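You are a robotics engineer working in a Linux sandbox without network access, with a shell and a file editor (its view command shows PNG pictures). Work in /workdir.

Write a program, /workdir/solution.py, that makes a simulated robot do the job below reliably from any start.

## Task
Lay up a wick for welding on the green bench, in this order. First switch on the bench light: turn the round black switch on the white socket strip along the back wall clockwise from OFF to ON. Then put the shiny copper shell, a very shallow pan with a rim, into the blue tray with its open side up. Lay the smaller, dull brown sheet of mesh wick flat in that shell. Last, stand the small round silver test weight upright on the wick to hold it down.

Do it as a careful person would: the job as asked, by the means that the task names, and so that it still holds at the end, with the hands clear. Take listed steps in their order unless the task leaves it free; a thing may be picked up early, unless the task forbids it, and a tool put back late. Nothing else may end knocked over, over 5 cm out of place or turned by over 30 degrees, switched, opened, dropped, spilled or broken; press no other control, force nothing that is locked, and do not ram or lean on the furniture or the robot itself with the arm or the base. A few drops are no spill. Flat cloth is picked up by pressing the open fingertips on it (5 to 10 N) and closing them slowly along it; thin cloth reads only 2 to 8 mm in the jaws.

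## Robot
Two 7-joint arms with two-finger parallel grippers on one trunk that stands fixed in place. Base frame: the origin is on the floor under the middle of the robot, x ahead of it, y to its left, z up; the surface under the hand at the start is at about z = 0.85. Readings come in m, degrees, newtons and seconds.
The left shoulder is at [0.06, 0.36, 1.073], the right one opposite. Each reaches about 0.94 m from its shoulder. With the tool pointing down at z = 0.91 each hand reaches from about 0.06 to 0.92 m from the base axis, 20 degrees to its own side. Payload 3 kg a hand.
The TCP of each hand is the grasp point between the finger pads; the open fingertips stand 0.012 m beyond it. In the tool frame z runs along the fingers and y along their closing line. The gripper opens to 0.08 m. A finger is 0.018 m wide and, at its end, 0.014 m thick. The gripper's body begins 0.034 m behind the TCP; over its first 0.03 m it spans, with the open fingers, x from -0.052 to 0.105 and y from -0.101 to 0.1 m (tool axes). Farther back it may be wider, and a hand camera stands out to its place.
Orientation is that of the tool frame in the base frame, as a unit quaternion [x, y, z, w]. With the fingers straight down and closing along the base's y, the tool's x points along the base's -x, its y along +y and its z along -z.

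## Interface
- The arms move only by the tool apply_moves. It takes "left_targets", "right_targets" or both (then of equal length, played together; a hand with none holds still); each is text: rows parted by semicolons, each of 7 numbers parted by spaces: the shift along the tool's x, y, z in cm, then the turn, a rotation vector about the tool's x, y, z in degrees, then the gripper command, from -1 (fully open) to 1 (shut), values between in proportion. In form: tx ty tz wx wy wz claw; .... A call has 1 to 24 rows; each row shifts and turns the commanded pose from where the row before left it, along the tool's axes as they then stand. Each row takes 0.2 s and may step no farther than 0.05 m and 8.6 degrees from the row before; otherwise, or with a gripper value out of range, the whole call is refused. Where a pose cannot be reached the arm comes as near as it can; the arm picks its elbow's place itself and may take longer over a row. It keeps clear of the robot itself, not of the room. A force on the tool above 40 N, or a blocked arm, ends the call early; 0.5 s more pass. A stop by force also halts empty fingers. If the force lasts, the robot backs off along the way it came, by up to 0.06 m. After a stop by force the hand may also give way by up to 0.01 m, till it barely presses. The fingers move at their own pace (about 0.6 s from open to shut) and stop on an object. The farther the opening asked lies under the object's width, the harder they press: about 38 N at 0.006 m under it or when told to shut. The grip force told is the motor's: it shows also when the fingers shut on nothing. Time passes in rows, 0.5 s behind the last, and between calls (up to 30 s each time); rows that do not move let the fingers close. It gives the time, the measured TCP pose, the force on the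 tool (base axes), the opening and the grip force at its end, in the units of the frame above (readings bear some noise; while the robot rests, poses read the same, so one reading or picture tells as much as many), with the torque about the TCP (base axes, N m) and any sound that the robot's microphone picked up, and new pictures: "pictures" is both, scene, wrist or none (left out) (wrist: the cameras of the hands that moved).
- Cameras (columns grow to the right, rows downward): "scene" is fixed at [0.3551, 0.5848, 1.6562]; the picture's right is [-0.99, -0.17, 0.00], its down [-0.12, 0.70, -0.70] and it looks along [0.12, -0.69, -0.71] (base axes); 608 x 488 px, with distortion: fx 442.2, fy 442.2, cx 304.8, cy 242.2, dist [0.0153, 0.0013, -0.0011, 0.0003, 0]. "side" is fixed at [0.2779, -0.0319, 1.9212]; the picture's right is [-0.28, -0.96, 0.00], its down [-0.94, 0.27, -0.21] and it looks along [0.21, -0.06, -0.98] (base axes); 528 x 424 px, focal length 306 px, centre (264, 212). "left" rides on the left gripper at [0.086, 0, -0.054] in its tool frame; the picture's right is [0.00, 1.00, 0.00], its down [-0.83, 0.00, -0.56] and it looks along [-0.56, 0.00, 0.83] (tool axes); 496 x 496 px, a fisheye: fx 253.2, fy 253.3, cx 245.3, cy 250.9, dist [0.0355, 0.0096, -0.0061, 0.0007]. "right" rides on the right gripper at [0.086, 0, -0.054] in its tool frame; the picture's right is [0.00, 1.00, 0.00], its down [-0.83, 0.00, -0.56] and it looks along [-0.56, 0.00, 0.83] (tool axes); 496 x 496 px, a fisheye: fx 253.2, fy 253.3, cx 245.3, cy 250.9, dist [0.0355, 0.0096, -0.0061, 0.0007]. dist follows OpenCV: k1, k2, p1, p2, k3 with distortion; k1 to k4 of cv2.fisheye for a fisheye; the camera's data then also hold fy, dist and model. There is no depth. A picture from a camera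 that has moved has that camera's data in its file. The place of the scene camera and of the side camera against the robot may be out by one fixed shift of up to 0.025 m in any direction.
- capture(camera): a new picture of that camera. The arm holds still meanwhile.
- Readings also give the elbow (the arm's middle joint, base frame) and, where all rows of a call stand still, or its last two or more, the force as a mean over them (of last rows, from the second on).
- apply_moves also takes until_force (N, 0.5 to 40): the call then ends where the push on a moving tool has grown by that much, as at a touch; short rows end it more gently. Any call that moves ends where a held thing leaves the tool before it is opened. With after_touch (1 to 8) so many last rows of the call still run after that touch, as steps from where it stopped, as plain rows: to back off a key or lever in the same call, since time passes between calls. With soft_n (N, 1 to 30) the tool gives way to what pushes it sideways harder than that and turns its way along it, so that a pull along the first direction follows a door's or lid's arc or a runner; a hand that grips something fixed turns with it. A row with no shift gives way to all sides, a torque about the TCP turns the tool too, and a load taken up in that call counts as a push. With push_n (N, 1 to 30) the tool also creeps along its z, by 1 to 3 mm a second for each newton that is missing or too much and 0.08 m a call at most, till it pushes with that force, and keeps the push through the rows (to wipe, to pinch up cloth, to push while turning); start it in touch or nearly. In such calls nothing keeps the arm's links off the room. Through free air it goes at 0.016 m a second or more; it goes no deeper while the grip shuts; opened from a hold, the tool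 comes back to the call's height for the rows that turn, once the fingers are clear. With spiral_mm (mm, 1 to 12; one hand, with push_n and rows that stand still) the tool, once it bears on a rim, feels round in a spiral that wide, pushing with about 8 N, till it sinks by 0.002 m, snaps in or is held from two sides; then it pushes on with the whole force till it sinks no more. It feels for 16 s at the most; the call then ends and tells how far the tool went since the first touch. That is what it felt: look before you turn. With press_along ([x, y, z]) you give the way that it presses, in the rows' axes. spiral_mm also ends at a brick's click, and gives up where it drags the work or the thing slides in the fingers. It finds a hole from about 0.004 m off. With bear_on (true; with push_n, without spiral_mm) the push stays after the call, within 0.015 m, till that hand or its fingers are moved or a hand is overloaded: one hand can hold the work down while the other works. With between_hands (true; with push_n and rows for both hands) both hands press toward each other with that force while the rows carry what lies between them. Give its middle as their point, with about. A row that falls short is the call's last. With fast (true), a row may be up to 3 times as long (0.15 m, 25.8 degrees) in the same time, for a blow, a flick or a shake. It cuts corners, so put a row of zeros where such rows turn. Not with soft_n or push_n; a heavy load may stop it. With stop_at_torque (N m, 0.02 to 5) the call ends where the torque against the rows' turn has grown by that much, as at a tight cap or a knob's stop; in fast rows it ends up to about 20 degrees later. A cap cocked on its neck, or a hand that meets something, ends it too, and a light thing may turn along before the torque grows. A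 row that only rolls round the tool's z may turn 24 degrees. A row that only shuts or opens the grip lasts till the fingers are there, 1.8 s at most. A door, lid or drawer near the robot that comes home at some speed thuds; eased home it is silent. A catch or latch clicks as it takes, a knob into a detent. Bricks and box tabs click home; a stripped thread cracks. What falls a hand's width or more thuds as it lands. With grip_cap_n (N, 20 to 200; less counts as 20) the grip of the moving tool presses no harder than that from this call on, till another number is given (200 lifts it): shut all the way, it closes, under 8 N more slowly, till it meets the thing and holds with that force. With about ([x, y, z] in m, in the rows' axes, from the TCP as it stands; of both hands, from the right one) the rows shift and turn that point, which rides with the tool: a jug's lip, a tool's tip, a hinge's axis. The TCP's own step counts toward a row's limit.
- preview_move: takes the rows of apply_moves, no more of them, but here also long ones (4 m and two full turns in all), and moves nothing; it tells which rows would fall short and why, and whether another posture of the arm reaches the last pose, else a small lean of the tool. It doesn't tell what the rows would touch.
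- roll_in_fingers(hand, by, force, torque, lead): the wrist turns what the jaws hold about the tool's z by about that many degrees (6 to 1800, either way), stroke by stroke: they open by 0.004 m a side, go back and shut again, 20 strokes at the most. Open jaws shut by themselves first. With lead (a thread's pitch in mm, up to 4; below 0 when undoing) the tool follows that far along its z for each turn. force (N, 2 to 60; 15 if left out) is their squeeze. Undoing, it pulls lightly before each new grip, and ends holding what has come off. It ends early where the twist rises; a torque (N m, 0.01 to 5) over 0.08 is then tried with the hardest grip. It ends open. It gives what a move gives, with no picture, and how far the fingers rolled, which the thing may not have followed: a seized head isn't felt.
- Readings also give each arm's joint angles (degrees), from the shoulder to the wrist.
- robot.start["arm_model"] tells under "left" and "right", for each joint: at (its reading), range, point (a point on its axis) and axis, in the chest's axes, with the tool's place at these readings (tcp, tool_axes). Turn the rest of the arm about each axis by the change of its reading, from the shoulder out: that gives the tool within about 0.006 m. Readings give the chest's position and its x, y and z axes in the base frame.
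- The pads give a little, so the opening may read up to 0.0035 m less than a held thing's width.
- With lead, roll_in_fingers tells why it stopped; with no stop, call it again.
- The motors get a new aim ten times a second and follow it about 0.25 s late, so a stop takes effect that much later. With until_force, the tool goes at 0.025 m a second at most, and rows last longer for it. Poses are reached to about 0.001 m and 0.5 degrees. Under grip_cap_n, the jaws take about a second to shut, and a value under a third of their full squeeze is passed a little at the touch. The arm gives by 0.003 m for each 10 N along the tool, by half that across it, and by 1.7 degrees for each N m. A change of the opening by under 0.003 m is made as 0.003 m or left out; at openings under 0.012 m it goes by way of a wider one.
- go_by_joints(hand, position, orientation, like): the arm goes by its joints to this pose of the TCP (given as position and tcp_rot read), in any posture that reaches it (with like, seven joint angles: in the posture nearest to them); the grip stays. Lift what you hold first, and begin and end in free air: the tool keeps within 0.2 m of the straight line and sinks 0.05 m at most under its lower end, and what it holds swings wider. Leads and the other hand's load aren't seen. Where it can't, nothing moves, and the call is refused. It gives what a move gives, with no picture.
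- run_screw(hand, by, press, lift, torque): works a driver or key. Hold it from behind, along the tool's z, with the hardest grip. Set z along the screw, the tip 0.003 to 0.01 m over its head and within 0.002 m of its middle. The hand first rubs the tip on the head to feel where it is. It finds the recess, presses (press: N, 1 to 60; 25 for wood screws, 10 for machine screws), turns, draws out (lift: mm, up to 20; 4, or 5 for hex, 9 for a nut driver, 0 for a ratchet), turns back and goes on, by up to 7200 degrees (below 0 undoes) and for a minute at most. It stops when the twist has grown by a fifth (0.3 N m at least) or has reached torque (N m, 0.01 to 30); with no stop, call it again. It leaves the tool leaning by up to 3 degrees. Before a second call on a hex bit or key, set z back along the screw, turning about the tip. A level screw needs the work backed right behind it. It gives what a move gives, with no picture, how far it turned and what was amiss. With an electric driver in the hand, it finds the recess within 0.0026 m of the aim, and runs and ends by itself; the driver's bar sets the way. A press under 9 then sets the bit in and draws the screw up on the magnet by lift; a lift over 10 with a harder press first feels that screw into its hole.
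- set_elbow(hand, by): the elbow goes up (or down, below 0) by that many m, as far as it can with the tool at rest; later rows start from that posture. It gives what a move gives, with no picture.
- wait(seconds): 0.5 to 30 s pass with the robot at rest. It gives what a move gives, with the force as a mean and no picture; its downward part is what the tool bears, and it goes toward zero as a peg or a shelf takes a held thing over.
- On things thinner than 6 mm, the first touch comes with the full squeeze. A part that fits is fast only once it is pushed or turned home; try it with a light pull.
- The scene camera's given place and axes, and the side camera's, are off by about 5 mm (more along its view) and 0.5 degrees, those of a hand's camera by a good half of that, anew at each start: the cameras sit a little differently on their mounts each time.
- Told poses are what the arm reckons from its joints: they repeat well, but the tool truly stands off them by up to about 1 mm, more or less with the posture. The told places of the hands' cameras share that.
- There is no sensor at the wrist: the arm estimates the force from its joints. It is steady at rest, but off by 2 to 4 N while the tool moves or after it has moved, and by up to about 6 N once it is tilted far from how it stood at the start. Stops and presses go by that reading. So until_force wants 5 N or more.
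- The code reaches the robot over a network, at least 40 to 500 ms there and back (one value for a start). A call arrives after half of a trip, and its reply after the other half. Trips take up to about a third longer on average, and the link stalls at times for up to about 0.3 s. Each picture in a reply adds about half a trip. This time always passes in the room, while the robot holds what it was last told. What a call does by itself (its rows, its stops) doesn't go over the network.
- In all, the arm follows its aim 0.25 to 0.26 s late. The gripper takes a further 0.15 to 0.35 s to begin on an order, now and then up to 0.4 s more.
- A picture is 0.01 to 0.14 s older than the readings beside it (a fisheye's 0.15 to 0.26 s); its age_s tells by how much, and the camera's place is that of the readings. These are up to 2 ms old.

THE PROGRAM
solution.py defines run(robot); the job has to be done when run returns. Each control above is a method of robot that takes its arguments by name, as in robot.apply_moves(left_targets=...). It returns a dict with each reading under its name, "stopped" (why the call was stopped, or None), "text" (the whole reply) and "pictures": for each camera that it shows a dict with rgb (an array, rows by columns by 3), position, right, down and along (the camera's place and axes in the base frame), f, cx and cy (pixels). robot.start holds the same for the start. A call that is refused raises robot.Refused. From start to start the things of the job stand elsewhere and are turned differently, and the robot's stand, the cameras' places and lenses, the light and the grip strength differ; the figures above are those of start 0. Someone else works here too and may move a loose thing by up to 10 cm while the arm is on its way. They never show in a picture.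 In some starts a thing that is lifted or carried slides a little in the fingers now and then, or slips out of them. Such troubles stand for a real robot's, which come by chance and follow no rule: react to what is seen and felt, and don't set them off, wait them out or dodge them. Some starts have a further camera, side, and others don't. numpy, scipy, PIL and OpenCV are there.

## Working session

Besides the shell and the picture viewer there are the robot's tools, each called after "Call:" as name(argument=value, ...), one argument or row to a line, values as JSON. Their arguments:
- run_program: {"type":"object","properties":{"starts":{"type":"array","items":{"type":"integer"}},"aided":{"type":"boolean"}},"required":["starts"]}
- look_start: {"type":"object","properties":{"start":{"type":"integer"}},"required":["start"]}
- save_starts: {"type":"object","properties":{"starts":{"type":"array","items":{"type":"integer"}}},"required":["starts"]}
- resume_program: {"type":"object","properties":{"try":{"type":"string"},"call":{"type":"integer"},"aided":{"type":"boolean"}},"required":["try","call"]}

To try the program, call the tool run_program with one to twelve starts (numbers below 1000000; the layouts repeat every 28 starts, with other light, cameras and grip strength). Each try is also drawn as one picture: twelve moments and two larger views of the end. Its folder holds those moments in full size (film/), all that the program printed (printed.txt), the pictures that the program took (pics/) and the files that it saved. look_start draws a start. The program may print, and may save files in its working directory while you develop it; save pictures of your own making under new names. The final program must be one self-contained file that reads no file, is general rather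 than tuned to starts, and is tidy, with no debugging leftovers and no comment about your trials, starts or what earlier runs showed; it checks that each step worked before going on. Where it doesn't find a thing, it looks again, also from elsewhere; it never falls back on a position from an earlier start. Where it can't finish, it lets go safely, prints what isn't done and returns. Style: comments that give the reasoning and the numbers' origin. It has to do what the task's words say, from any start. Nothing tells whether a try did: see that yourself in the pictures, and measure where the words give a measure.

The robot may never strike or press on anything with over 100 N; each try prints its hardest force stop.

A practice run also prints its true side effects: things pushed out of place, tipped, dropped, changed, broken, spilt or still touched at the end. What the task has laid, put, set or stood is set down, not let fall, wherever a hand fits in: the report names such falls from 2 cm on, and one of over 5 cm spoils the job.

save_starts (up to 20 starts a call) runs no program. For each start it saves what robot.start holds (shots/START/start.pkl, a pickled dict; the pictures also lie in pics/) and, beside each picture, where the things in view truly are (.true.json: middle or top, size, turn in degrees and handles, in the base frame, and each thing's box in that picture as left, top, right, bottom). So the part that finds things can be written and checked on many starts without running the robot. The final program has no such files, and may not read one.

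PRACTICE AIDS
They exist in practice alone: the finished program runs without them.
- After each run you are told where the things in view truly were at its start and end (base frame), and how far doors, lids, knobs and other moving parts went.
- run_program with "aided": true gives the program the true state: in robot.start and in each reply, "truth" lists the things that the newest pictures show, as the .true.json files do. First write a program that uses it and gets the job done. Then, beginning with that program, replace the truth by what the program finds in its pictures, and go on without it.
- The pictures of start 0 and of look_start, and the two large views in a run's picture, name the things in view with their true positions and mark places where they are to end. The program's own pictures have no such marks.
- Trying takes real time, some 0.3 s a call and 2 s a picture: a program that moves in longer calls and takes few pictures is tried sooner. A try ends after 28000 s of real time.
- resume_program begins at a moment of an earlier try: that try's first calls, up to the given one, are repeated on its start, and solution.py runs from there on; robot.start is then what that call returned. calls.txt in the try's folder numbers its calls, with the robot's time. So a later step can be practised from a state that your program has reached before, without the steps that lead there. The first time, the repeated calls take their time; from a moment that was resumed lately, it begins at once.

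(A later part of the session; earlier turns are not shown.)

```bash
cd /workdir; sed -n 1195,1421p dev/prog.py
```

```text
            yaw = thing.yaw + turned
            pose = np.append(thing.place + shift * stance(yaw)[:, 0] + GRIP_HEIGHT[thing.name] * UP, yaw)
            room = min(self.room_to_grip(thing, pose), ROOMY)
            blind = thing.name == "weight" and self.faces_floor(thing.place, yaw)
            ends = [np.append(place + shift * stance(heading + turned)[:, 0] + TIP * UP, heading + turned)
                    for place, heading in goals]
            if thing.name == "wick":  # it has one place only, and the hand must fit in there with this grip
                ends = [end for end in ends if self.room_to_lay(end) > 0.003]
            for arm in self.arms:
                onward = [arm.strain(end, end[3]) + abs(arm.unwind(end[3], end) - arm.unwind(yaw, pose)) / 300
                          for end in ends]
                strain = self.strain(arm, pose) + min(onward, default=np.inf)
                ways.append((0.002 * strain + 0.004 * blind + 0.15 * abs(shift) - room, room, arm, pose))
        price, *way = min(ways, key=lambda way: way[0])
        return way if price < np.inf else (-np.inf, None, None)

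    def approach(self, kind, arm, pose):
        """Brings the open jaws round a thing. They come down in stages, and it is measured anew at each."""
        bench, thing = self.bench, self.bench.things[kind.name]
        self.tried.append((arm, pose[3]))
        self.travel(arm, raised(pose, 0.10), jaws(as_held(thing, pose).span))
        for height in (0.04, 0) if kind is WEIGHT else (0.04, 0.008, 0):  # from lower down, its top is seen edge-on
            view, first = arm.bench_view(), height == 0.04
            for other in (TRAY, WEIGHT) if first else ():
                known = bench.things[other.name]
                near = other is not kind and view.shows(known) and known.outside(arm.position) < 0.15
                if near and not bench.confirm(view, other):  # a wide search might prefer a glint on the shell
                    bench.update(view, other)
            look = bench.update if first and not thing.toppled else bench.confirm  # low down, the tray may hide a side
            seen, before, thing = look(view, kind), thing, bench.things[kind.name]
            turned = wrap(thing.yaw - before.yaw, 180)
            pose = np.append(thing.place + turn("z", turned) @ (pose[:3] - before.place), pose[3] + turned)
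            if (not seen or thing.toppled != before.toppled or abs(turned) > 6 or self.room_to_grip(thing, pose) < 0
                    or apart(thing.place, before.place) > 0.015):
                raise Trouble(f"the {kind.name} isn't where it was seen")
            arm.go(raised(pose, arm.position[2] - pose[2]))
            if first:
                arm.go(raised(pose, height))
            elif height or kind is WEIGHT:
                arm.go(raised(pose, height), step=0.01, until_force=8)
        if kind is not WEIGHT:  # thin things are gripped with the tips on the ground
            if abs(arm.touch_down(pose)) > 0.0025:
                raise Trouble(f"the fingertips didn't reach the ground beside the {kind.name}")
            if not bench.confirm(arm.bench_view(), kind) or apart(bench.things[kind.name].place, thing.place) > 0.003:
                raise Trouble(f"the {kind.name} isn't between the fingers")

    def straddle(self, arm, pose):
        """Stands the fingertips on the shell, on either side of the wick that lies askew on it."""
        self.tried.append((arm, pose[3]))
        self.travel(arm, raised(pose, LOOKING - pose[2]), SHELL.width - 0.004)  # so that both come down on its rim
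        arm.go(raised(pose, 0.035), until_force=8)
        if abs(arm.touch_down(pose)) > 0.0025:
            raise Trouble("the fingertips didn't come down on the shell")

    def grip(self, load):
        arm = self.arm
        if load.name != "weight":
            arm.seat_tips(load.span)
        arm.shut(load.span, SQUEEZE[load.name])
        if not arm.holds(load):
            arm.opening = arm.width  # the tips may stand on it, so they are lifted before they part
            arm.glide(arm.position + 0.008 * UP)
            arm.open(jaws(load.span))
            raise Trouble(f"the jaws didn't close on the {load.name}")
        arm.load = load

    # -- carrying and setting down

    def in_room(self, load):
        """A load as it stands in the room."""
        arm = self.arm
        return replace(load, place=arm.position + turn("z", arm.yaw) @ load.place, yaw=arm.yaw + load.yaw)

    def view_past(self, load):
        """A view of what lies under the load."""
        view = self.arm.bench_view()
        view.hide(self.in_room(load))
        return view

    def setting_pose(self, load):
        """The pose in which the load stands where it belongs."""
        arm, points, ways = self.arm, hand_points(jaws(load.span), load), []
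        for place, heading, price in self.goals(load):
            yaw = heading - load.yaw
            position = place - turn("z", yaw) @ load.place
            pose = np.append(position, arm.unwind(yaw, position))
            room = self.bench.room(pose, points, "shell", "wick", load.name)[0]
            # The hand comes to this place twice more, so it is worth some way to keep far from the welder.
            welder = min(min(part.outside(position) for part in self.bench.welder[:2]), 0.15)
            price += 0.002 * arm.strain(position, yaw) + 0.00003 * abs(pose[3] - arm.yaw) - 0.1 * welder
            if room > 0.002 and price < np.inf:
                ways.append((price - min(room, ROOMY) - 0.004 * self.is_over(pose), pose))
        if not ways:
            raise Trouble(f"there is no room to set the {load.name} down")
        return min(ways, key=lambda way: way[0])[1]

    def is_over(self, pose):
        return apart(pose[:2], self.arm.position[:2]) < 0.008 and abs(pose[3] - self.arm.yaw) < 5

    def way_over(self, load, pose):
        """The legs that lift the load and carry it, level and round whatever is in the way, to over a pose."""
        start = self.arm.at_height(CARRY - load.place[2])
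        corners = self.bench.route(self.arm, start, raised(pose, start[2] - pose[2]), load)
        step = 0.02 if load.name == "weight" else 0.04  # should the weight slip, it mustn't be driven into the tray
        return [(start, 0.015), *((corner, step) for corner in corners)]

    def carry(self, legs):
        stopped = self.arm.follow(legs)
        if stopped:
            raise Trouble(f"the {self.arm.side} hand was stopped on its way: {stopped}")

    def aim(self, load):
        """Measures what the load goes on, and follows it if it has been moved. Gives the setting pose."""
        arm, bench = self.arm, self.bench
        below = TRAY if load.name == "shell" else SHELL
        for _ in range(3):
            if self.goes_on_stack(load) and not bench.confirm(self.view_past(load), below):
                arm.go(self.stand_back(arm.pose, hand_points(load.span, load), load.name))
                view = self.view_past(load)
                bench.update(view, TRAY)
                if not bench.update(view, below):
                    raise Trouble(f"the {below.name} isn't where it was seen")
            pose = self.setting_pose(load)
            if self.is_over(pose):
                return pose
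            self.carry(self.way_over(load, pose))
        raise Trouble(f"the {load.name} couldn't be brought over its place")

    def move(self, kind):
        """Takes a thing to its place. If that goes wrong while it is held, it is put back where it lay."""
        room, arm, pose = self.best_grip(self.bench.things[kind.name])
        if room < 0:
            raise Trouble(f"there is no room to get at the {kind.name}")
        if kind is WICK and on_shell(self.bench.things["wick"]):
            self.straddle(arm, pose)
        else:
            self.approach(kind, arm, pose)
        thing = self.bench.things[kind.name]
        if not (self.bench.in_tray(thing) or thing.toppled):
            self.homes[kind.name] = thing
        source, load = arm.pose, as_held(thing, arm.pose)
        legs = self.way_over(load, self.setting_pose(load))
        self.grip(load)
        try:
            self.carry(legs)
            arm.touch_down(self.aim(load))
        except Trouble:
            if arm.load:
                try:
                    self.carry(self.way_over(load, source))
                finally:
                    if arm.load:
                        arm.touch_down(arm.at_height(source[2]))
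            raise
        finally:
            self.bench.note(self.in_room(load))
            arm.open(load.span + 0.010)

    # -- putting right what has been dropped

    def best_slide(self, thing, place, turned):
        """The best way to slide a plate, as the arm and its poses at the start and the end."""
        bench, tray, leans, ways = self.bench, self.bench.things["tray"], self.bench.leans(thing), []
        sight = np.linspace([0.008, 0, TIP], [0.086, 0, -0.054], 20)  # the camera has to see between the tips
        width = sliding_jaws(thing, turned)
        points, tips = np.vstack([hand_points(width), sight]), np.multiply([-1, 1], width / 2 + 0.007)
        # In a tight spot the tips may overhang its edge, but the outline of a leaning plate is too rough for that.
        inset, enough = (0.009, 0.006) if leans else (0.004, ROOMY)
        x_limit, y_limit = np.array([thing.length, thing.width]) / 2 - inset - 0.0005
        for heading, x, y in itertools.product(thing.yaw + np.arange(0, 360, 15), np.linspace(-x_limit, x_limit, 9),
                                               np.linspace(-y_limit, y_limit, 7)):
            touch = thing.axes @ [x, y, thing.height + TIP]
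            start = np.append(thing.place + touch, heading)
            end = np.append(np.append(place[:2], thing.place[2]) + turn("z", turned) @ touch, heading + turned)
            if thing.outside(start[:3] + np.outer(tips, stance(heading)[:, 1])).max() < -inset:
                room = min(bench.room(np.linspace(start, end, 5), points, "shell", "wick").min(), enough)
                # Leaning inside the tray, it follows the tips best if they are near the wall. Leaning outside, it
                # would push the tray if they were. So the touch is as far out from the tray's middle as may be.
                price = 0.2 * np.hypot(x, y) - room - 0.6 * leans * tray.outside(start[:3])
                for arm in self.arms:
                    if room > 0 and arm.can_take([*end[:3], arm.unwind(heading, start) + turned]):
                        strain = self.strain(arm, start) + (arm is not self.arm) + abs(wrap(heading - arm.yaw)) / 180
                        ways.append((price + 0.002 * strain, arm, start, end))
        price, *way = min(ways, key=lambda way: way[0], default=[np.inf])
        if price == np.inf:
            raise Trouble(f"there is no room to slide the {thing.name}")
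        return way

    def slide(self, thing, place, yaw):
        """Slides a plate to a place and heading, under both fingertips."""
        bench, turned = self.bench, wrap(yaw - thing.yaw, 180)
        step = 0.0015 if bench.leans(thing) else 0.004  # off a wall, slowly enough for the tips to sink with it
        arm, start, end = self.best_slide(thing, place, turned)
        self.tried.append((arm, start[3]))
        self.travel(arm, raised(start, LOOKING - start[2]), sliding_jaws(thing, turned))
        arm.go(raised(start, 0.035), until_force=8)
        bench.update(arm.bench_view(), KINDS[thing.name])
        if apart(bench.things[thing.name].place, thing.place) > 0.02:
            raise Trouble(f"the {thing.name} isn't where it was seen")
        arm.touch_down(start)
        between = arm.position + plan_grid((-0.008, -0.004), (0.008, 0.004), 0.002, TIP) @ arm.axes.T
        if arm.bench_view().share("copper", between) < 0.3:  # bare tips would take the tray along
            raise Trouble(f"the {thing.name} isn't under the fingertips")
        arm.drag(end - start, step)  # the pads grip the plate better than the ground does
        bench.note(replace(thing, place=place, yaw=thing.yaw + turned))

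    def slide_goal(self, thing, merit):
        """The place and heading that a plate is best slid to, or None. `merit` is the room gained there.

        It is turned as little as may be, since it may follow no more than a third of the hand's turn.
        """
        bench, inside, goals = self.bench, self.bench.in_tray(thing), []
        least = np.minimum(bench.gaps(thing, inside), 0.002) - 0.001  # it may stay as near to a thing as it is now
        for turned in (0, -30, 30, -60, 60, -90, 90) if inside and not bench.leans(thing) else [0]:
            for length, heading in itertools.product(np.geomspace(0.008, 0.13, 12), range(0, 360, 15)):
                shift = length * turn("z", heading)[:, 0]
                way = (replace(thing, place=thing.place + share * shift, yaw=thing.yaw + share * followed)
                       for followed in (turned, turned / 3) for share in np.linspace(1, 0.1, 10))
                end = next(way)
                free = bench.on_mat(end.outline()).all() and bench.gaps(end, inside).min() > 0.006
                worth = free and all(np.all(bench.gaps(plate, inside) > least) for plate in way) and merit(end)
                if worth > 0.005:
                    goals.append((0.05 * length - worth, (end.place, end.yaw)))
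            if goals:
                break
        return min(goals, key=lambda goal: goal[0], default=[None])[-1]
```

```bash
cd /workdir; cat dev/tr.sh; grep -n "shell" runs/070_start19615/trace.txt | sed -n 1,400p | cut -c1-170 | awk -F: '$1>430 && $1<760' | head -90
```

```text
# tr.sh run from to : compact trace between call numbers
awk -v a=$2 -v b=$3 '/^  \[[0-9]+\]/{n=substr($1,2,length($1)-2)+0} n>=a&&n<=b' /workdir/runs/$1/trace.txt | sed -E 's/ q\[[^]]*\]//; s/^ +//; s/ +/ /g; s/ tilt0$//; s/pitch 0.0 //' | cut -c1-150 | awk '/^dz/{printf "%s | ",$0; next}{print}'
431:      find shell 0.46
435:>> With the weight: the shell isn't where it was seen
442:        fit shell [0. 0. 0. 0.] err [55.9 -1.5] z0.0 y-13.8 tilt0 
443:     confirm shell False err [55.9 -1.5] z0.0 y-13.8 tilt0 
445:     update_on_shell False 
453:        fit shell [0.85 0.   0.05 0.9 ] err [49.8 -4.2] z0.0 y-14.2 tilt0 
454:     confirm shell False err [55.9 -1.5] z0.0 y-13.8 tilt0 
455:        fit shell [0.85 0.   0.05 0.9 ] err [49.8 -4.2] z0.0 y-14.2 tilt0 
456:      find shell 0.47
474:        fit shell [0.85 0.   0.   0.25] err [50.5 -4.6] z0.0 y-16.4 tilt0 
475:     confirm shell False err [55.9 -1.5] z0.0 y-13.8 tilt0 
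480:        fit shell [0.85 0.   0.   0.9 ] err [49.4 -4. ] z0.0 y-14.2 tilt0 
481:      find shell 0.46
485:>> With the weight: the shell isn't where it was seen
492:        fit shell [0.7 0.  0.  0. ] err [52.9 -5.9] z0.0 y-19.4 tilt0 
493:     confirm shell False err [55.9 -1.5] z0.0 y-13.8 tilt0 
495:     update_on_shell False 
503:        fit shell [0.85 0.   0.   0.9 ] err [49.2 -4.1] z0.0 y-14.2 tilt0 
504:     confirm shell False err [55.9 -1.5] z0.0 y-13.8 tilt0 
505:        fit shell [1.  0.4 0.1 0.2] err [ 0.8 -0.9] z0.0 y-0.2 tilt0 
506:      find shell 0.48
525:        fit shell [0.85 0.   0.   0.4 ] err [50. -5.] z0.0 y-13.4 tilt0 
526:     confirm shell False err [55.9 -1.5] z0.0 y-13.8 tilt0 
531:        fit shell [0.95 0.1  0.35 0.1 ] err [-16.7 -41.2] z0.0 y-85.8 tilt0 
532:      find shell 0.47
536:>> With the weight: the shell isn't where it was seen
545:        fit shell [0. 0. 0. 0.] err [55.9 -1.5] z0.0 y-13.8 tilt0 
546:     confirm shell False err [55.9 -1.5] z0.0 y-13.8 tilt0 
548:     update_on_shell False 
553:        fit shell [0.9  0.   0.05 0.9 ] err [49.6 -4.2] z0.0 y-14.4 tilt0 
554:     confirm shell False err [55.9 -1.5] z0.0 y-13.8 tilt0 
555:        fit shell [1.   0.1  0.85 0.  ] err [-14.1 -37.1] z0.0 y-88.1 tilt0 
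556:      find shell 0.54
573:        fit shell [0.05 0.   0.   0.65] err [50.4 -1.6] z0.0 y-13.8 tilt0 
574:     confirm shell False err [55.9 -1.5] z0.0 y-13.8 tilt0 
579:        fit shell [1.   0.25 0.7  0.  ] err [ 2.2 -0.9] z0.0 y0.2 tilt0 
580:      find shell 0.50
584:>> With the weight: the shell isn't where it was seen
591:        fit shell [0.45 0.1  0.   0.9 ] err [47.7 -4.6] z0.0 y-13.7 tilt0 
592:     confirm shell False err [55.9 -1.5] z0.0 y-13.8 tilt0 
593:        fit shell [0.   0.95 1.   0.  ] err [10.1  6.8] z0.0 y2.6 tilt0 
594:      find shell 0.49
596:     update_on_shell False 
601:        fit shell [0.85 0.   0.   0.9 ] err [49.4 -3.8] z0.0 y-13.9 tilt0 
602:     confirm shell False err [55.9 -1.5] z0.0 y-13.8 tilt0 
603:        fit shell [1.   0.5  0.85 0.  ] err [ 1.9 -0.8] z0.0 y0.5 tilt0 
604:      find shell 0.59
622:        fit shell [0.1 0.  0.  0.9] err [49.2 -4.6] z0.0 y-14.5 tilt0 
623:     confirm shell False err [55.9 -1.5] z0.0 y-13.8 tilt0 
628:        fit shell [1. 1. 1. 0.] err [ 1.9 -0.9] z0.0 y0.2 tilt0 
629:      find shell 0.74 [0.4259 0.1481 0.854 ] 76.2 err [ 1.9 -0.9] z0.0 y0.2 tilt0 
632:        fit shell [0.9  0.55 0.   0.25] err [ 0.1 -1.2] z0.0 y0.2 tilt0 
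633:     confirm shell True err [ 0.1 -1.2] z0.0 y0.2 tilt0 
643:        fit shell [1. 1. 1. 0.] err [-2.   0.1] z0.0 y1.1 tilt0 
644:     confirm shell True err [-2.   0.1] z0.0 y1.1 tilt0 
646:     update_on_shell True [ 12.3 -56.1   0. ] err [-2.5  0.5] z0.0 y1.1 tilt3 
647:     next_action ##### step shell: weight None
659:        fit shell [0.95 0.95 1.   0.  ] err [-4.2  0.3] z0.0 y1.1 tilt0 
660:     confirm shell True err [-4.2  0.3] z0.0 y1.1 tilt0 
666:        fit shell [1.   1.   0.95 0.2 ] err [-0.  -0.7] z0.0 y0.4 tilt0 
667:      find shell 0.76 [0.424  0.1483 0.854 ] 76.4 err [-0.  -0.7] z0.0 y0.4 tilt0 
687:        fit shell [0.95 0.   0.   0.1 ] err [-0.7  0.3] z0.0 y0.9 tilt0 
688:     confirm shell False err [-0.  -0.7] z0.0 y0.4 tilt0 
694:        fit shell [1.   0.4  0.15 0.2 ] err [ 1.  -0.9] z0.0 y-0.3 tilt0 
695:     confirm shell True err [ 1.  -0.9] z0.0 y-0.3 tilt0 
714:        fit shell [0. 0. 0. 0.] err [-56.   -0.9] z0.0 y7.7 tilt0 
715:     confirm shell False err [-56.   -0.9] z0.0 y7.7 tilt0 
718:     next_action ##### step shell: wick None
747:        fit shell [0. 0. 0. 0.] err [-55.   -0.9] z0.0 y7.7 tilt0 
748:     confirm shell False err [-55.   -0.9] z0.0 y7.7 tilt0 
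749:        fit shell [1.   1.   1.   0.25] err [ 1.5 -0.7] z0.0 y-0.4 tilt0 
750:      find shell 0.75 [0.4815 0.1483 0.854 ] 67.6 err [ 1.5 -0.7] z0.0 y-0.4 tilt0 
757:        fit shell [1.   1.   1.   0.25] err [ 1.2 -0.4] z0.0 y-0.3 tilt0 
758:      find shell 0.77 [0.4812 0.1486 0.854 ] 67.7 err [ 1.2 -0.4] z0.0 y-0.3 tilt0 
759:     next_action ##### step wick: shell (array([0.4458, 0.1581, 0.854 ]), np.float64(67.73947301422234))
```

```bash
cd /workdir; sed -n 330,446p runs/070_start19615/trace.txt | sed -E 's/ q\[[^]]*\]//; s/^ +//; s/ +/ /g' | cut -c1-170; sed -n 1493,1630p dev/prog.py
```

```text
[181] 354 apply l [0.3244 0.0223 0.9693] F[1 0 2] w0.0429
[182] 355 apply l [0.3245 0.0224 0.9694] F[ 1 -1 2] w0.0429
find weight 0.74 [0.3224 0.0213 0.85 ] 0.0 err [-0.6 -0.7] z0.0 y12.0 tilt0 
[183] 357 apply l [0.3228 0.021 0.9695] F[ 1 -1 2] w0.0429
[184] 358 apply l [0.3223 0.0223 0.91 ] F[ 0 -1 1] w0.0429
[185] 359 apply l [0.3223 0.022 0.9101] F[ 0 -1 1] w0.0429
confirm weight True err [-0.6 0.3] z0.0 y12.0 tilt0 
[186] 361 apply l [0.3229 0.0217 0.8701] F[1 0 0] w0.0429
[187] 362 apply l [0.3229 0.0217 0.8702] F[1 0 0] w0.0295
[188] 367 apply l [0.4842 0.1508 0.91 ] F[ 1 -1 -1] w0.0295
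[189] 368 apply l [0.4842 0.1507 0.9101] F[ 1 -1 -1] w0.0295
fit shell [0.9 0. 0.05 0.25] err [51.2 -2.4] z0.0 y-18.2 tilt0 
confirm shell True err [51.2 -2.4] z0.0 y-18.2 tilt0 
aim [ -0.6 0. -20. ]
[190] 372 apply l [0.4806 0.1472 0.8787] F[ 1 -1 0] w0.0295 stopped in row 18 (left hand): the force on the tool changed by as much as was asked; the 
[191] 374 apply l [0.4806 0.1472 0.8787] F[ 1 -1 1] w0.0395
[192] 375 apply l [0.4805 0.1474 0.8988] F[ 0 -1 0] w0.0395
[193] 376 apply l [0.4799 0.1476 0.9345] F[ 1 -1 1] w0.0395
[194] 378 apply l [0.5378 0.1293 0.9356] F[ 0 -1 1] w0.0795
[195] 379 apply l [0.5374 0.1292 0.9351] F[ 0 -1 1] w0.0795
fit tray [0. 0.8 0.9 0.8] err [ 1.1 -1.3] z0.0 y-0.2 tilt0 
confirm tray True err [ 1.1 -1.3] z0.0 y-0.2 tilt0 
fit shell [0.85 0. 0. 0.75] err [51.7 -2.8] z0.0 y-13.6 tilt0 
confirm shell True err [51.7 -2.8] z0.0 y-13.6 tilt0 
find weight 0.86 [0.484 0.1464 0.8588] 0.0 err [ 0. -0.6] z1.8 y12.0 tilt3 
update_on_shell True [-22.5 46.9 0. ] err [-61.4 -2. ] z0.0 y14.4 tilt3 
next_action ##### step wick: weight None
[196] 382 apply l [0.4834 0.1466 0.9788] F[ 1 -1 0] w0.0425
[197] 383 apply l [0.4837 0.1466 0.9792] F[ 1 -1 1] w0.0425
find weight 0.73 [0.484 0.1464 0.8588] 0.0 err [ 0. -0.6] z1.8 y12.0 tilt3 
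[198] 385 apply l [0.485 0.1468 0.9188] F[1 0 1] w0.0425
[199] 386 apply l [0.4851 0.1468 0.919 ] F[1 0 0] w0.0425
confirm weight True err [-1. 0.4] z1.8 y12.0 tilt3 
[200] 387 apply l [0.4829 0.1466 0.9192] F[ 1 -1 0] w0.0425
[201] 390 apply l [0.4828 0.1476 0.8784] F[0 0 2] w0.0425
[202] 391 apply l [0.4826 0.1476 0.8785] F[0 0 2] w0.0297
[203] 396 apply l [0.3213 0.0225 0.9089] F[ 1 0 -1] w0.0296
aim [ 0.3 0. -20. ]
[204] 399 apply l [0.3226 0.0219 0.8714] F[ 0 -1 1] w0.0296 stopped in row 14 (left hand): the force on the tool changed by as much as was asked; the 
[205] 401 apply l [0.3226 0.0219 0.8715] F[ 0 -1 2] w0.0396
[206] 402 apply l [0.3225 0.0218 0.8917] F[0 0 0] w0.0396
[207] 403 apply l [0.3221 0.0223 0.9347] F[ 0 -1 1] w0.0396
[208] 405 apply l [ 0.3755 -0.0085 0.9345] F[-1 -1 0] w0.0796
[209] 406 apply l [ 0.3754 -0.0087 0.9344] F[-1 -1 0] w0.0796
fit tray [0.6 0.6 0.85 0. ] err [ 1.4 -0.1] z0.0 y-0.0 tilt0 
confirm tray True err [ 1.4 -0.1] z0.0 y-0.0 tilt0 
fit shell [0.35 0. 0. 0.9 ] err [50.8 -3.3] z0.0 y-13.2 tilt0 
confirm shell True err [50.8 -3.3] z0.0 y-13.2 tilt0 
find weight 0.92 [0.3239 0.0217 0.85 ] 0.0 err [-0.1 -0.3] z0.0 y12.0 tilt0 
[210] 408 apply l [0.4791 0.1196 0.9363] F[0 0 1] w0.0796
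[211] 409 apply l [0.4791 0.1191 0.9362] F[ 1 -1 1] w0.0796
fit tray [1. 0.65 1. 1. ] err [ 0.7 -1. ] z0.0 y-0.1 tilt0 
confirm tray True err [ 0.7 -1. ] z0.0 y-0.1 tilt0 
fit shell [0.85 0. 0. 0.9 ] err [51.9 -2.5] z0.0 y-13.8 tilt0 
confirm shell True err [51.9 -2.5] z0.0 y-13.8 tilt0 
fit wick [1. 0.8 0. 1. ] err [-2.5 -0.2] z3.5 y0.5 tilt3 
find wick 0.71 [0.4865 0.1508 0.8575] 62.5 err [-2.5 -0.2] z3.5 y0.5 tilt3 
next_action ##### step wick: wick (array([0.4799, 0.1475, 0.854 ]), np.float64(62.45786780659649))
[212] 412 apply l [0.4864 0.1508 0.9353] F[1 1 1] w0.0156
[213] 414 apply l [0.4866 0.1508 0.9058] F[0 0 1] w0.0156
[214] 415 apply l [0.4866 0.1507 0.906 ] F[0 0 1] w0.0156
fit wick [1. 0.8 0. 0.3] err [-2.7 0.2] z3.5 y-0.3 tilt3 
find wick 0.62
[215] 420 apply l [0.4866 0.1507 0.8712] F[ 0 -1 1] w0.0156 stopped in row 16 (left hand): the force on the tool changed by as much as was asked; the 
[216] 420 apply l [0.4866 0.1506 0.8712] F[ 0 -1 1] w0.0156
[217] 422 apply l [0.4802 0.1477 0.8709] F[3 0 5] w0.0153
[218] 424 apply l [0.4795 0.1475 0.8898] F[ 0 -1 1] w0.0156
[219] 425 apply l [0.4797 0.1475 0.9344] F[1 0 0] w0.0156
[220] 427 apply l [0.5326 0.1196 0.9349] F[-1 0 0] w0.0800
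[221] 428 apply l [0.5325 0.1196 0.9349] F[-1 -1 0] w0.0800
fit tray [0. 0.75 0.95 0.8 ] err [ 1.6 -0.4] z0.0 y-0.2 tilt0 
confirm tray True err [ 1.6 -0.4] z0.0 y-0.2 tilt0 
fit shell [0.85 0. 0.05 0.9 ] err [49.6 -4.3] z0.0 y-13.5 tilt0 
confirm shell False err [55.9 -1.5] z0.0 y-13.8 tilt0 
fit shell [0.85 0. 0.05 0.9 ] err [49.5 -4.3] z0.0 y-13.5 tilt0 
find shell 0.46
fit wick [0.9 0.75 0. 1. ] err [-0.5 -0.3] z3.5 y0.5 tilt3 
find wick 0.69 [0.4815 0.1477 0.8575] 62.5 err [-0.5 -0.3] z3.5 y0.5 tilt3 
next_action ##### step weight: weight None
[222] 430 apply l [0.5324 0.1194 1.1003] F[0 0 0] w0.0800
[223] 431 go_by r [ 0.3097 -0.5398 1.2198] F[-1 -1 0] w0.0800
[224] 433 go_by l [0.3234 0.0217 1.1203] F[1 0 0] w0.0800
[225] 435 apply l [0.3236 0.0219 0.9703] F[-1 -1 2] w0.0430
[226] 436 apply l [0.3236 0.0219 0.9704] F[ 0 -1 2] w0.0430
find weight 0.73 [0.3239 0.0207 0.85 ] 0.0 err [-0.1 -1.3] z0.0 y12.0 tilt0 
[227] 437 apply l [0.3246 0.0209 0.9704] F[ 0 -1 2] w0.0430
[228] 438 apply l [0.3236 0.0206 0.9101] F[1 0 1] w0.0430
[229] 439 apply l [0.3236 0.0206 0.91 ] F[1 0 1] w0.0430
confirm weight True err [ 0.9 -1.3] z0.0 y12.0 tilt0 
[230] 441 apply l [0.3247 0.0201 0.9102] F[1 0 0] w0.0430
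[231] 443 apply l [0.3248 0.0211 0.8696] F[0 0 1] w0.0430
[232] 445 apply l [0.3248 0.021 0.8698] F[ 0 -1 1] w0.0298
[233] 449 apply l [0.4801 0.1483 0.9092] F[ 0 -1 -2] w0.0298
[234] 450 apply l [0.4799 0.1482 0.9093] F[ 0 -1 -2] w0.0298
fit shell [0.85 0. 0. 0.2 ] err [49.2 -4. ] z0.0 y-14.8 tilt0 
confirm shell False err [55.9 -1.5] z0.0 y-13.8 tilt0 
[235] 451 apply l [0.5239 0.1074 0.9085] F[ 0 0 -2] w0.0298
[236] 452 apply l [0.5239 0.1079 0.9089] F[ 0 0 -2] w0.0298
fit tray [0. 0.6 0.55 0.6 ] err [ 2.9 -0.5] z0.0 y0.3 tilt0 
find tray 0.39 [0.4989 0.1515 0.85 ] 168.3 err [ 2.9 -0.5] z0.0 y0.3 tilt0 
fit shell [0.85 0. 0. 0.9 ] err [49.6 -3.9] z0.0 y-14.4 tilt0 
find shell 0.46
[237] 457 apply l [0.3248 0.0218 0.9099] F[ 1 0 -2] w0.0298
[238] 461 apply l [0.3251 0.0215 0.8701] F[ 0 -1 -1] w0.0298 stopped in row 18 (left hand): the force on the tool changed by as much as was asked; the 
[239] 463 apply l [0.3251 0.0215 0.8701] F[ 0 -1 0] w0.0388
>> With the weight: the shell isn't where it was seen
[240] 464 apply l [0.3248 0.0219 0.8903] F[0 0 0] w0.0388
[241] 466 apply l [0.3248 0.022 0.9349] F[ 0 -1 1] w0.0388
[242] 468 apply l [ 0.3681 -0.0212 0.9345] F[ 0 -1 1] w0.0800
[243] 468 apply l [ 0.368 -0.0212 0.9346] F[ 0 -1 0] w0.0800
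fit tray [0.35 0.4 1. 0. ] err [1.3 0.3] z0.0 y0.1 tilt0 
confirm tray True err [1.3 0.3] z0.0 y0.1 tilt0 
fit shell [0. 0. 0. 0.] err [55.9 -1.5] z0.0 y-13.8 tilt0 
confirm shell False err [55.9 -1.5] z0.0 y-13.8 tilt0 
find weight 0.93 [0.3243 0.0223 0.85 ] 0.0 err [-0.7 0.3] z0.0 y12.0 tilt0 
update_on_shell False 
[244] 471 apply l [ 0.368 -0.0215 1.1003] F[ 1 -1 -1] w0.0800
        try:
            lean(first, 0)
            self.grip(replace(weight, yaw=0))
            lean(first, 0.015)
            lean(last, 0.015)
            lean(last, 0.006, step=0.001, until_force=10)  # the rim of its foot touches at a lift of 7 mm
            self.bench.note(replace(WEIGHT, place=pivot))
        finally:
            arm.open(jaws(weight.width))
            arm.glide([*arm.position[:2], LOOKING], stance(yaw), step=0.008)

    # -- checking and deciding

    def review(self, kind):
        """Lifts the hand off a thing, and sees where that has got to and whether the stack has been disturbed."""
        bench, arm = self.bench, self.arm
        if arm.position[2] < LOOKING - 0.005:
            arm.glide(arm.position + 0.02 * UP, step=0.005)
            arm.glide([*arm.position[:2], max(LOOKING, arm.position[2])])
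        place = bench.things[kind.name].place
        shell = bench.things["shell"]
        for middle, height in ((place, LOOKING), (place, LOOKING + 0.085), (shell.place, LOOKING)):
            view = self.look_at(middle, height)
            if not view:
                continue
            if not bench.confirm(view, TRAY):
                bench.update(view, TRAY)
            if kind is not SHELL and not bench.confirm(view, SHELL):
                if view.shows(shell):
                    bench.update(view, SHELL)
                elif shell.outside(place) < 0.06 and middle is place:  # it may have been pushed
                    continue
            if bench.spot(view, kind):
                break
        else:
            view = None
            self.survey([TRAY, kind])
        if kind is WEIGHT and bench.in_place(WICK) and not (view and bench.update_on_shell(view)):
            self.review(WICK)  # the weight may have shifted it
        if kind is SHELL is self.step and view and view.shows(bench.things["shell"]):
            self.open_side_up |= shows_pillars(view, bench.things["shell"])

    def room_over(self, shell):
        """The room that the hand has for laying the wick in a shell."""
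        position = shell.place + (shell.height + TIP) * UP
        return min(max(self.room_to_lay([*position, shell.yaw + turned]) for turned in (0, 180)), ROOMY)

    def next_step(self):
        """The first thing that the pictures don't show in its place, or that leaves no room for the next."""
        bench = self.bench
        step = next((kind for kind in (SHELL, WICK, WEIGHT) if not bench.in_place(kind)), None)
        cramped = step is WICK and not bench.plates_overlap() and self.room_over(bench.things["shell"]) < 0.004
        return SHELL if cramped else step

    def next_action(self):
        """What brings the step nearer: a thing to be moved, with the place and heading if it is to be slid."""
        bench = self.bench
        tray, shell, wick, weight = (bench.things[name] for name in KINDS)
        if self.step is WEIGHT or bench.in_tray(weight):  # what is in the tray too early has to go back first
            return WEIGHT, None
        if self.step is WICK and bench.plates_overlap():
            if bench.gaps(replace(wick, place=shell.place), True)[0] < 0:  # the tray's wall bars it, so it comes off
                free_end = -0.05 * np.sign((shell.place - tray.place) @ tray.axes[:, 0])
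                return WICK, (tray.place + free_end * tray.axes[:, 0], wick.yaw)
            # The wick slides well under the tips but hardly turns. So it is slid to the middle, then gripped anew.
            if apart(wick.place[:2], shell.place[:2]) > 0.003:
                return WICK, (shell.place, wick.yaw)
            if self.best_grip(wick)[0] < 0.002:
                return WICK, (shell.place, wick.yaw + np.clip(wrap(shell.yaw - wick.yaw, 180), -30, 30))
            return WICK, None
        kind = WICK if bench.in_tray(wick) and not bench.plates_overlap() else self.step
        thing = bench.things[kind.name]
        inside = bench.in_tray(thing)
        if bench.leans(thing):  # it lags behind the tips by up to 2 cm as it comes off the wall
            goal = self.slide_goal(thing, lambda plate: min(bench.gaps(plate, inside).min(), 0.02))
        elif kind is SHELL and inside:
            goal = self.slide_goal(thing, self.room_over)
        elif self.best_grip(thing)[0] < 0.003:
            goal = self.slide_goal(thing, lambda plate: self.best_grip(plate)[0])
        else:
            return kind, None
        if goal is None and kind is WICK and inside:  # the shell has to give way, toward the tray's other end
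            away = tray.axes[:, 0] * np.sign((shell.place - wick.place) @ tray.axes[:, 0])
            edge = min(shell.outline() @ away)
            kind, goal = SHELL, self.slide_goal(shell, lambda plate: min(plate.outline() @ away) - edge)
        if goal is None:
            raise Trouble(f"there is no room to get at the {thing.name}")
        return kind, goal

    def lay_up(self):
        """Works at the first step that isn't done, and looks at the outcome, until all are."""
        self.survey(KINDS.values())
        self.homes = dict(self.bench.things)
        for _ in range(ATTEMPTS):
            self.step = kind = self.next_step()
            if kind is None:
                return
            tray, goal = self.bench.things["tray"], None
            try:
                kind, goal = self.next_action()
                if goal:
                    self.slide(self.bench.things[kind.name], *goal)
                elif self.bench.things[kind.name].toppled:
                    self.stand_up()
                else:
                    self.move(kind)
                self.tried = []
            except Trouble as trouble:
                print(f"With the {kind.name}:", trouble)
            self.review(kind)
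            if kind is not self.step:
                self.review(self.step)
            if goal:
                self.dragged += self.bench.things["tray"].place - tray.place
            if np.linalg.norm(self.dragged) > 0.02:  # well before it is 5 cm out of place
                self.put_tray_back()
        raise Trouble("too many tries have gone wrong")


STEPS = ["the light switched on", "the shell in the tray", "the wick in the shell", "the weight upright on the wick"]


def run(robot):
    arms, job = [Arm(robot, "left"), Arm(robot, "right")], None
    try:
        job = Job(arms, Bench(switch_on(arms)))
        job.lay_up()
    except Trouble as trouble:  # whatever was held has been set down and let go by now
        print("Giving up:", trouble)
    for arm in arms:
        try:
            arm.rise()
        except Trouble as trouble:
            print("Clearing the hands:", trouble)
    done = 1 + (SHELL, WICK, WEIGHT, None).index(job.step) if job else 0
    if done > 1 and not job.open_side_up:
        print("In doubt: no picture showed the shell's open side.")
    print("Not done: " + ", ".join(STEPS[done:]) if STEPS[done:] else "Done: " + ", ".join(STEPS))
```

```bash
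cd /workdir; grep -n "def confirm" -A32 dev/prog.py; grep -n "def fit_" -A62 dev/prog.py | sed -n 1,200p; grep -n "def update_on_shell" -A28 dev/prog.py; grep -n "def in_place" -A25 dev/prog.py
```

```text
932:    def confirm(self, view, kind):
933-        """Measures a thing anew where only part of it may show well. Tells whether it is still there."""
934-        known, slack = self.things[kind.name], 0.012 if kind is TRAY else 0.006
935-        if kind is WEIGHT:
936-            def near(points):
937-                return apart(points[..., :2], known.place[:2]) < slack
938-
939-            thing, score = search_weight(view, known.place, known.place, known.place[2], near, self.on_mat)
940-            seen = score > 0.3
941-        else:
942-            thing, sides = fit_outline(view, known, slack)
943-            seen = sides[:2].max() > 0.25 and sides[2:].max() > 0.1 and apart(thing.place, known.place) < slack
944-        if seen and not (known.toppled or thing.toppled):  # its outline is good only from straight above
945-            self.note(thing)
946-        return seen
947-
948-    def update_on_shell(self, view):
949-        """Looks for the wick on the shell, from close by. Tells whether it is there."""
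950-        shell = self.things["shell"]
951-        if apart(view.origin, shell.place) > 0.21 or not view.shows(shell):  # a pixel there is 0.8 mm
952-            return False
953-        if view.share("copper", 0.2 * shell.place + 0.8 * shell.outline()) < 0.3:  # the shell itself has gone
954-            return False
955-        view.hide(self.things["weight"])
956-        wick, excess = search_on_shell(view, shell)
957-        seen = excess > 0.04 or not shows_pillars(view, shell)
958-        if seen:
959-            self.note(wick)
960-        return seen
961-
962-    def update_leaning(self, view, kind):
963-        """Looks for a plate that has come to lie on the tray's wall, where its outline fits only roughly."""
964-        tray, other = self.things["tray"], self.things["wick" if kind is SHELL else "shell"]
356:def fit_outline(view, guess, slack):
357-    """Fits a flat box to its colour's edges, which may be `slack` off. Gives it and the share of each side seen.
358-
359-    The sides come in the order +x, -x, +y, -y of the box.
360-    """
361-    half = np.array([guess.length, guess.width, 0]) / 2
362-    normals = np.repeat([[1.0, 0, 0], [-1, 0, 0], [0, 1, 0], [0, -1, 0]], 20, axis=0)
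363-    tangents = np.cross(UP, normals)
364-    spots = normals * half + tangents * (half - 0.008) * np.tile(np.linspace(-1, 1, 20), 4)[:, None]  # not the corners
365-    pixel = 1000 * apart(guess.place, view.origin) / view.focal[0]  # its size there, in mm
366-    # How firmly x, y, z (mm) and yaw are held to the guess. The height may give a little, since from close by
367-    # the box's size tells its distance better than the camera's told place does.
368-    stiffness = np.array([0.05, 0.05, 3 * pixel, 0.05])
369-
370-    def posed(change):
371-        return replace(guess, place=guess.place + change[:3] / 1000, yaw=guess.yaw + change[3])
372-
373-    thing, change = guess, np.zeros(4)
374-    for reach in (slack, slack / 2, slack / 3):
375-        outward = normals @ thing.axes.T
376-        # A wall that faces the camera ends the outline at its foot, any other at its top.
377-        faces_camera = np.sum((view.origin - thing.place - spots @ thing.axes.T) * outward, axis=1) > 0
378-        rim = spots + np.outer(~faces_camera, UP * thing.brim)
379-        offsets = np.linspace(-reach, reach, 41)
380-        probes = (thing.place + rim @ thing.axes.T)[:, None] + offsets[:, None] * outward[:, None]
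381-        level = view.sample(view.maps[thing.colour], probes) - 0.5
382-        falls = (level[:, :-1] > 0) & (level[:, 1:] <= 0)
383-        found = np.flatnonzero(falls.any(axis=1))
384-        if len(found) < 12:
385-            return guess, np.zeros(4)
386-        index = np.where(falls, np.abs(offsets[:-1]), np.inf).argmin(axis=1)[found]
387-        share = level[found, index] / (level[found, index] - level[found, index + 1])
388-        sights = probes[found, index] + share[:, None] * (probes[found, index + 1] - probes[found, index]) - view.origin
389-
390-        def misses(change):  # between each line of sight and its side; the colours bleed out by half a pixel
391-            trial = posed(change)
392-            across = np.cross(sights, tangents[found] @ trial.axes.T)
393-            gaps = np.sum((trial.place + rim[found] @ trial.axes.T - view.origin) * across, axis=1)
394-            return 1000 * gaps / np.linalg.norm(across, axis=1) + pixel / 2
395-
396-        def costs(change):  # a miss of over half a pixel counts less and less, as it may be some other edge
397-            return np.append(np.arcsinh(2 * misses(change) / pixel) * pixel / 2, stiffness * change)
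398-
399-        change = least_squares(costs, change).x
400-        thing = posed(change)
401-    agree = found[np.abs(misses(change)) < 0.5 + 1.2 * pixel]
402-    return posed(change * [1, 1, 0, 1]), np.bincount(agree // 20, minlength=4) / 20
403-
404-
405-def shows_pillars(view, shell):
406-    """Whether the shell lies bare and open side up: the pillars' places are then 3 to 7 times as rough as the rest."""
407-    spots = plan_grid((-0.036, -0.026), (0.036, 0.026), 0.0005, shell.height)
408-    shade = view.sample(view.shade, shell.place + spots @ shell.axes.T)
409-    rough = np.abs(cv2.GaussianBlur(shade, (0, 0), 1.6) - cv2.GaussianBlur(shade, (0, 0), 3.2))
410-    to_pillar = np.linalg.norm(wrap(spots[..., :2], PILLAR_PITCH), axis=-1)
411-    return np.median(rough[to_pillar < 0.002]) > 2 * np.median(rough[to_pillar > 0.006])
412-
413-
414-def search_on_shell(view, shell):
415-    """The likeliest pose of the wick on or against the shell, and the share of it that sticks out.
416-
417-    Both have one colour. So the wick is where faint straight edges run round a smooth field, which takes in
418-    whatever copper there is outside the shell.
948:    def update_on_shell(self, view):
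949-        """Looks for the wick on the shell, from close by. Tells whether it is there."""
950-        shell = self.things["shell"]
951-        if apart(view.origin, shell.place) > 0.21 or not view.shows(shell):  # a pixel there is 0.8 mm
952-            return False
953-        if view.share("copper", 0.2 * shell.place + 0.8 * shell.outline()) < 0.3:  # the shell itself has gone
954-            return False
955-        view.hide(self.things["weight"])
956-        wick, excess = search_on_shell(view, shell)
957-        seen = excess > 0.04 or not shows_pillars(view, shell)
958-        if seen:
959-            self.note(wick)
960-        return seen
961-
962-    def update_leaning(self, view, kind):
963-        """Looks for a plate that has come to lie on the tray's wall, where its outline fits only roughly."""
964-        tray, other = self.things["tray"], self.things["wick" if kind is SHELL else "shell"]
965-        thing, score = search_outline(view, kind, tray.place - 0.17, tray.place + 0.17, BENCH + TRAY.height / 2,
966-                                      lambda points: (abs(tray.outside(points)) < 0.05) & (other.outside(points) > 0))
967-        seen = score > 0.4 and self.leans(thing)
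968-        if seen:
969-            self.note(thing)
970-        return seen
971-
972-    def spot(self, view, kind):
973-        """Looks for a thing that has been handled, and so may lie anyhow. Tells whether it was seen."""
974-        if self.update(view, kind):
975-            return True
976-        stacked = kind is WICK and self.update_on_shell(view)
872:    def in_place(self, kind):
873-        """Whether a thing, as last seen, is where the job wants it."""
874-        wall = TRAY_WALL / 2 if self.plates_overlap() else TRAY_WALL  # under the wick, the shell may touch the wall
875-        bases = {SHELL: ("tray", wall), WICK: ("shell", SHELL_RIM + 0.0005), WEIGHT: ("wick", 0.005)}
876-        thing, (below, margin) = self.things[kind.name], bases[kind]
877-        return self.things[below].outside(thing.outline()).max() < -margin and not thing.toppled
878-
879-    def in_tray(self, thing):
880-        return self.things["tray"].outside(thing.place) < -TRAY_WALL / 2
881-
882-    def plates_overlap(self):
883-        """Whether the wick lies on the shell, by more than could be an error of the pictures."""
884-        return self.things["shell"].outside(self.things["wick"].outline()).min() < -0.008
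885-
886-    def gaps(self, plate, inside):
887-        """How far a plate is from the inside or the outside of the tray's wall, and from each other thing."""
888-        outline = plate.outline()
889-        others = self.welder + [thing for name, thing in self.things.items() if name not in (plate.name, "tray")]
890-        depth = self.things["tray"].outside(outline)
891-        to_wall = -TRAY_WALL - depth.max() if inside else depth.min()
892-        return np.array([to_wall, *(other.outside(outline).min() for other in others)])
893-
894-    def leans(self, thing):
895-        """Whether a plate reaches over one of the tray's walls."""
896-        depth = self.things["tray"].outside(thing.outline())
897-        return depth.min() < 0 and depth.max() > -TRAY_WALL
```

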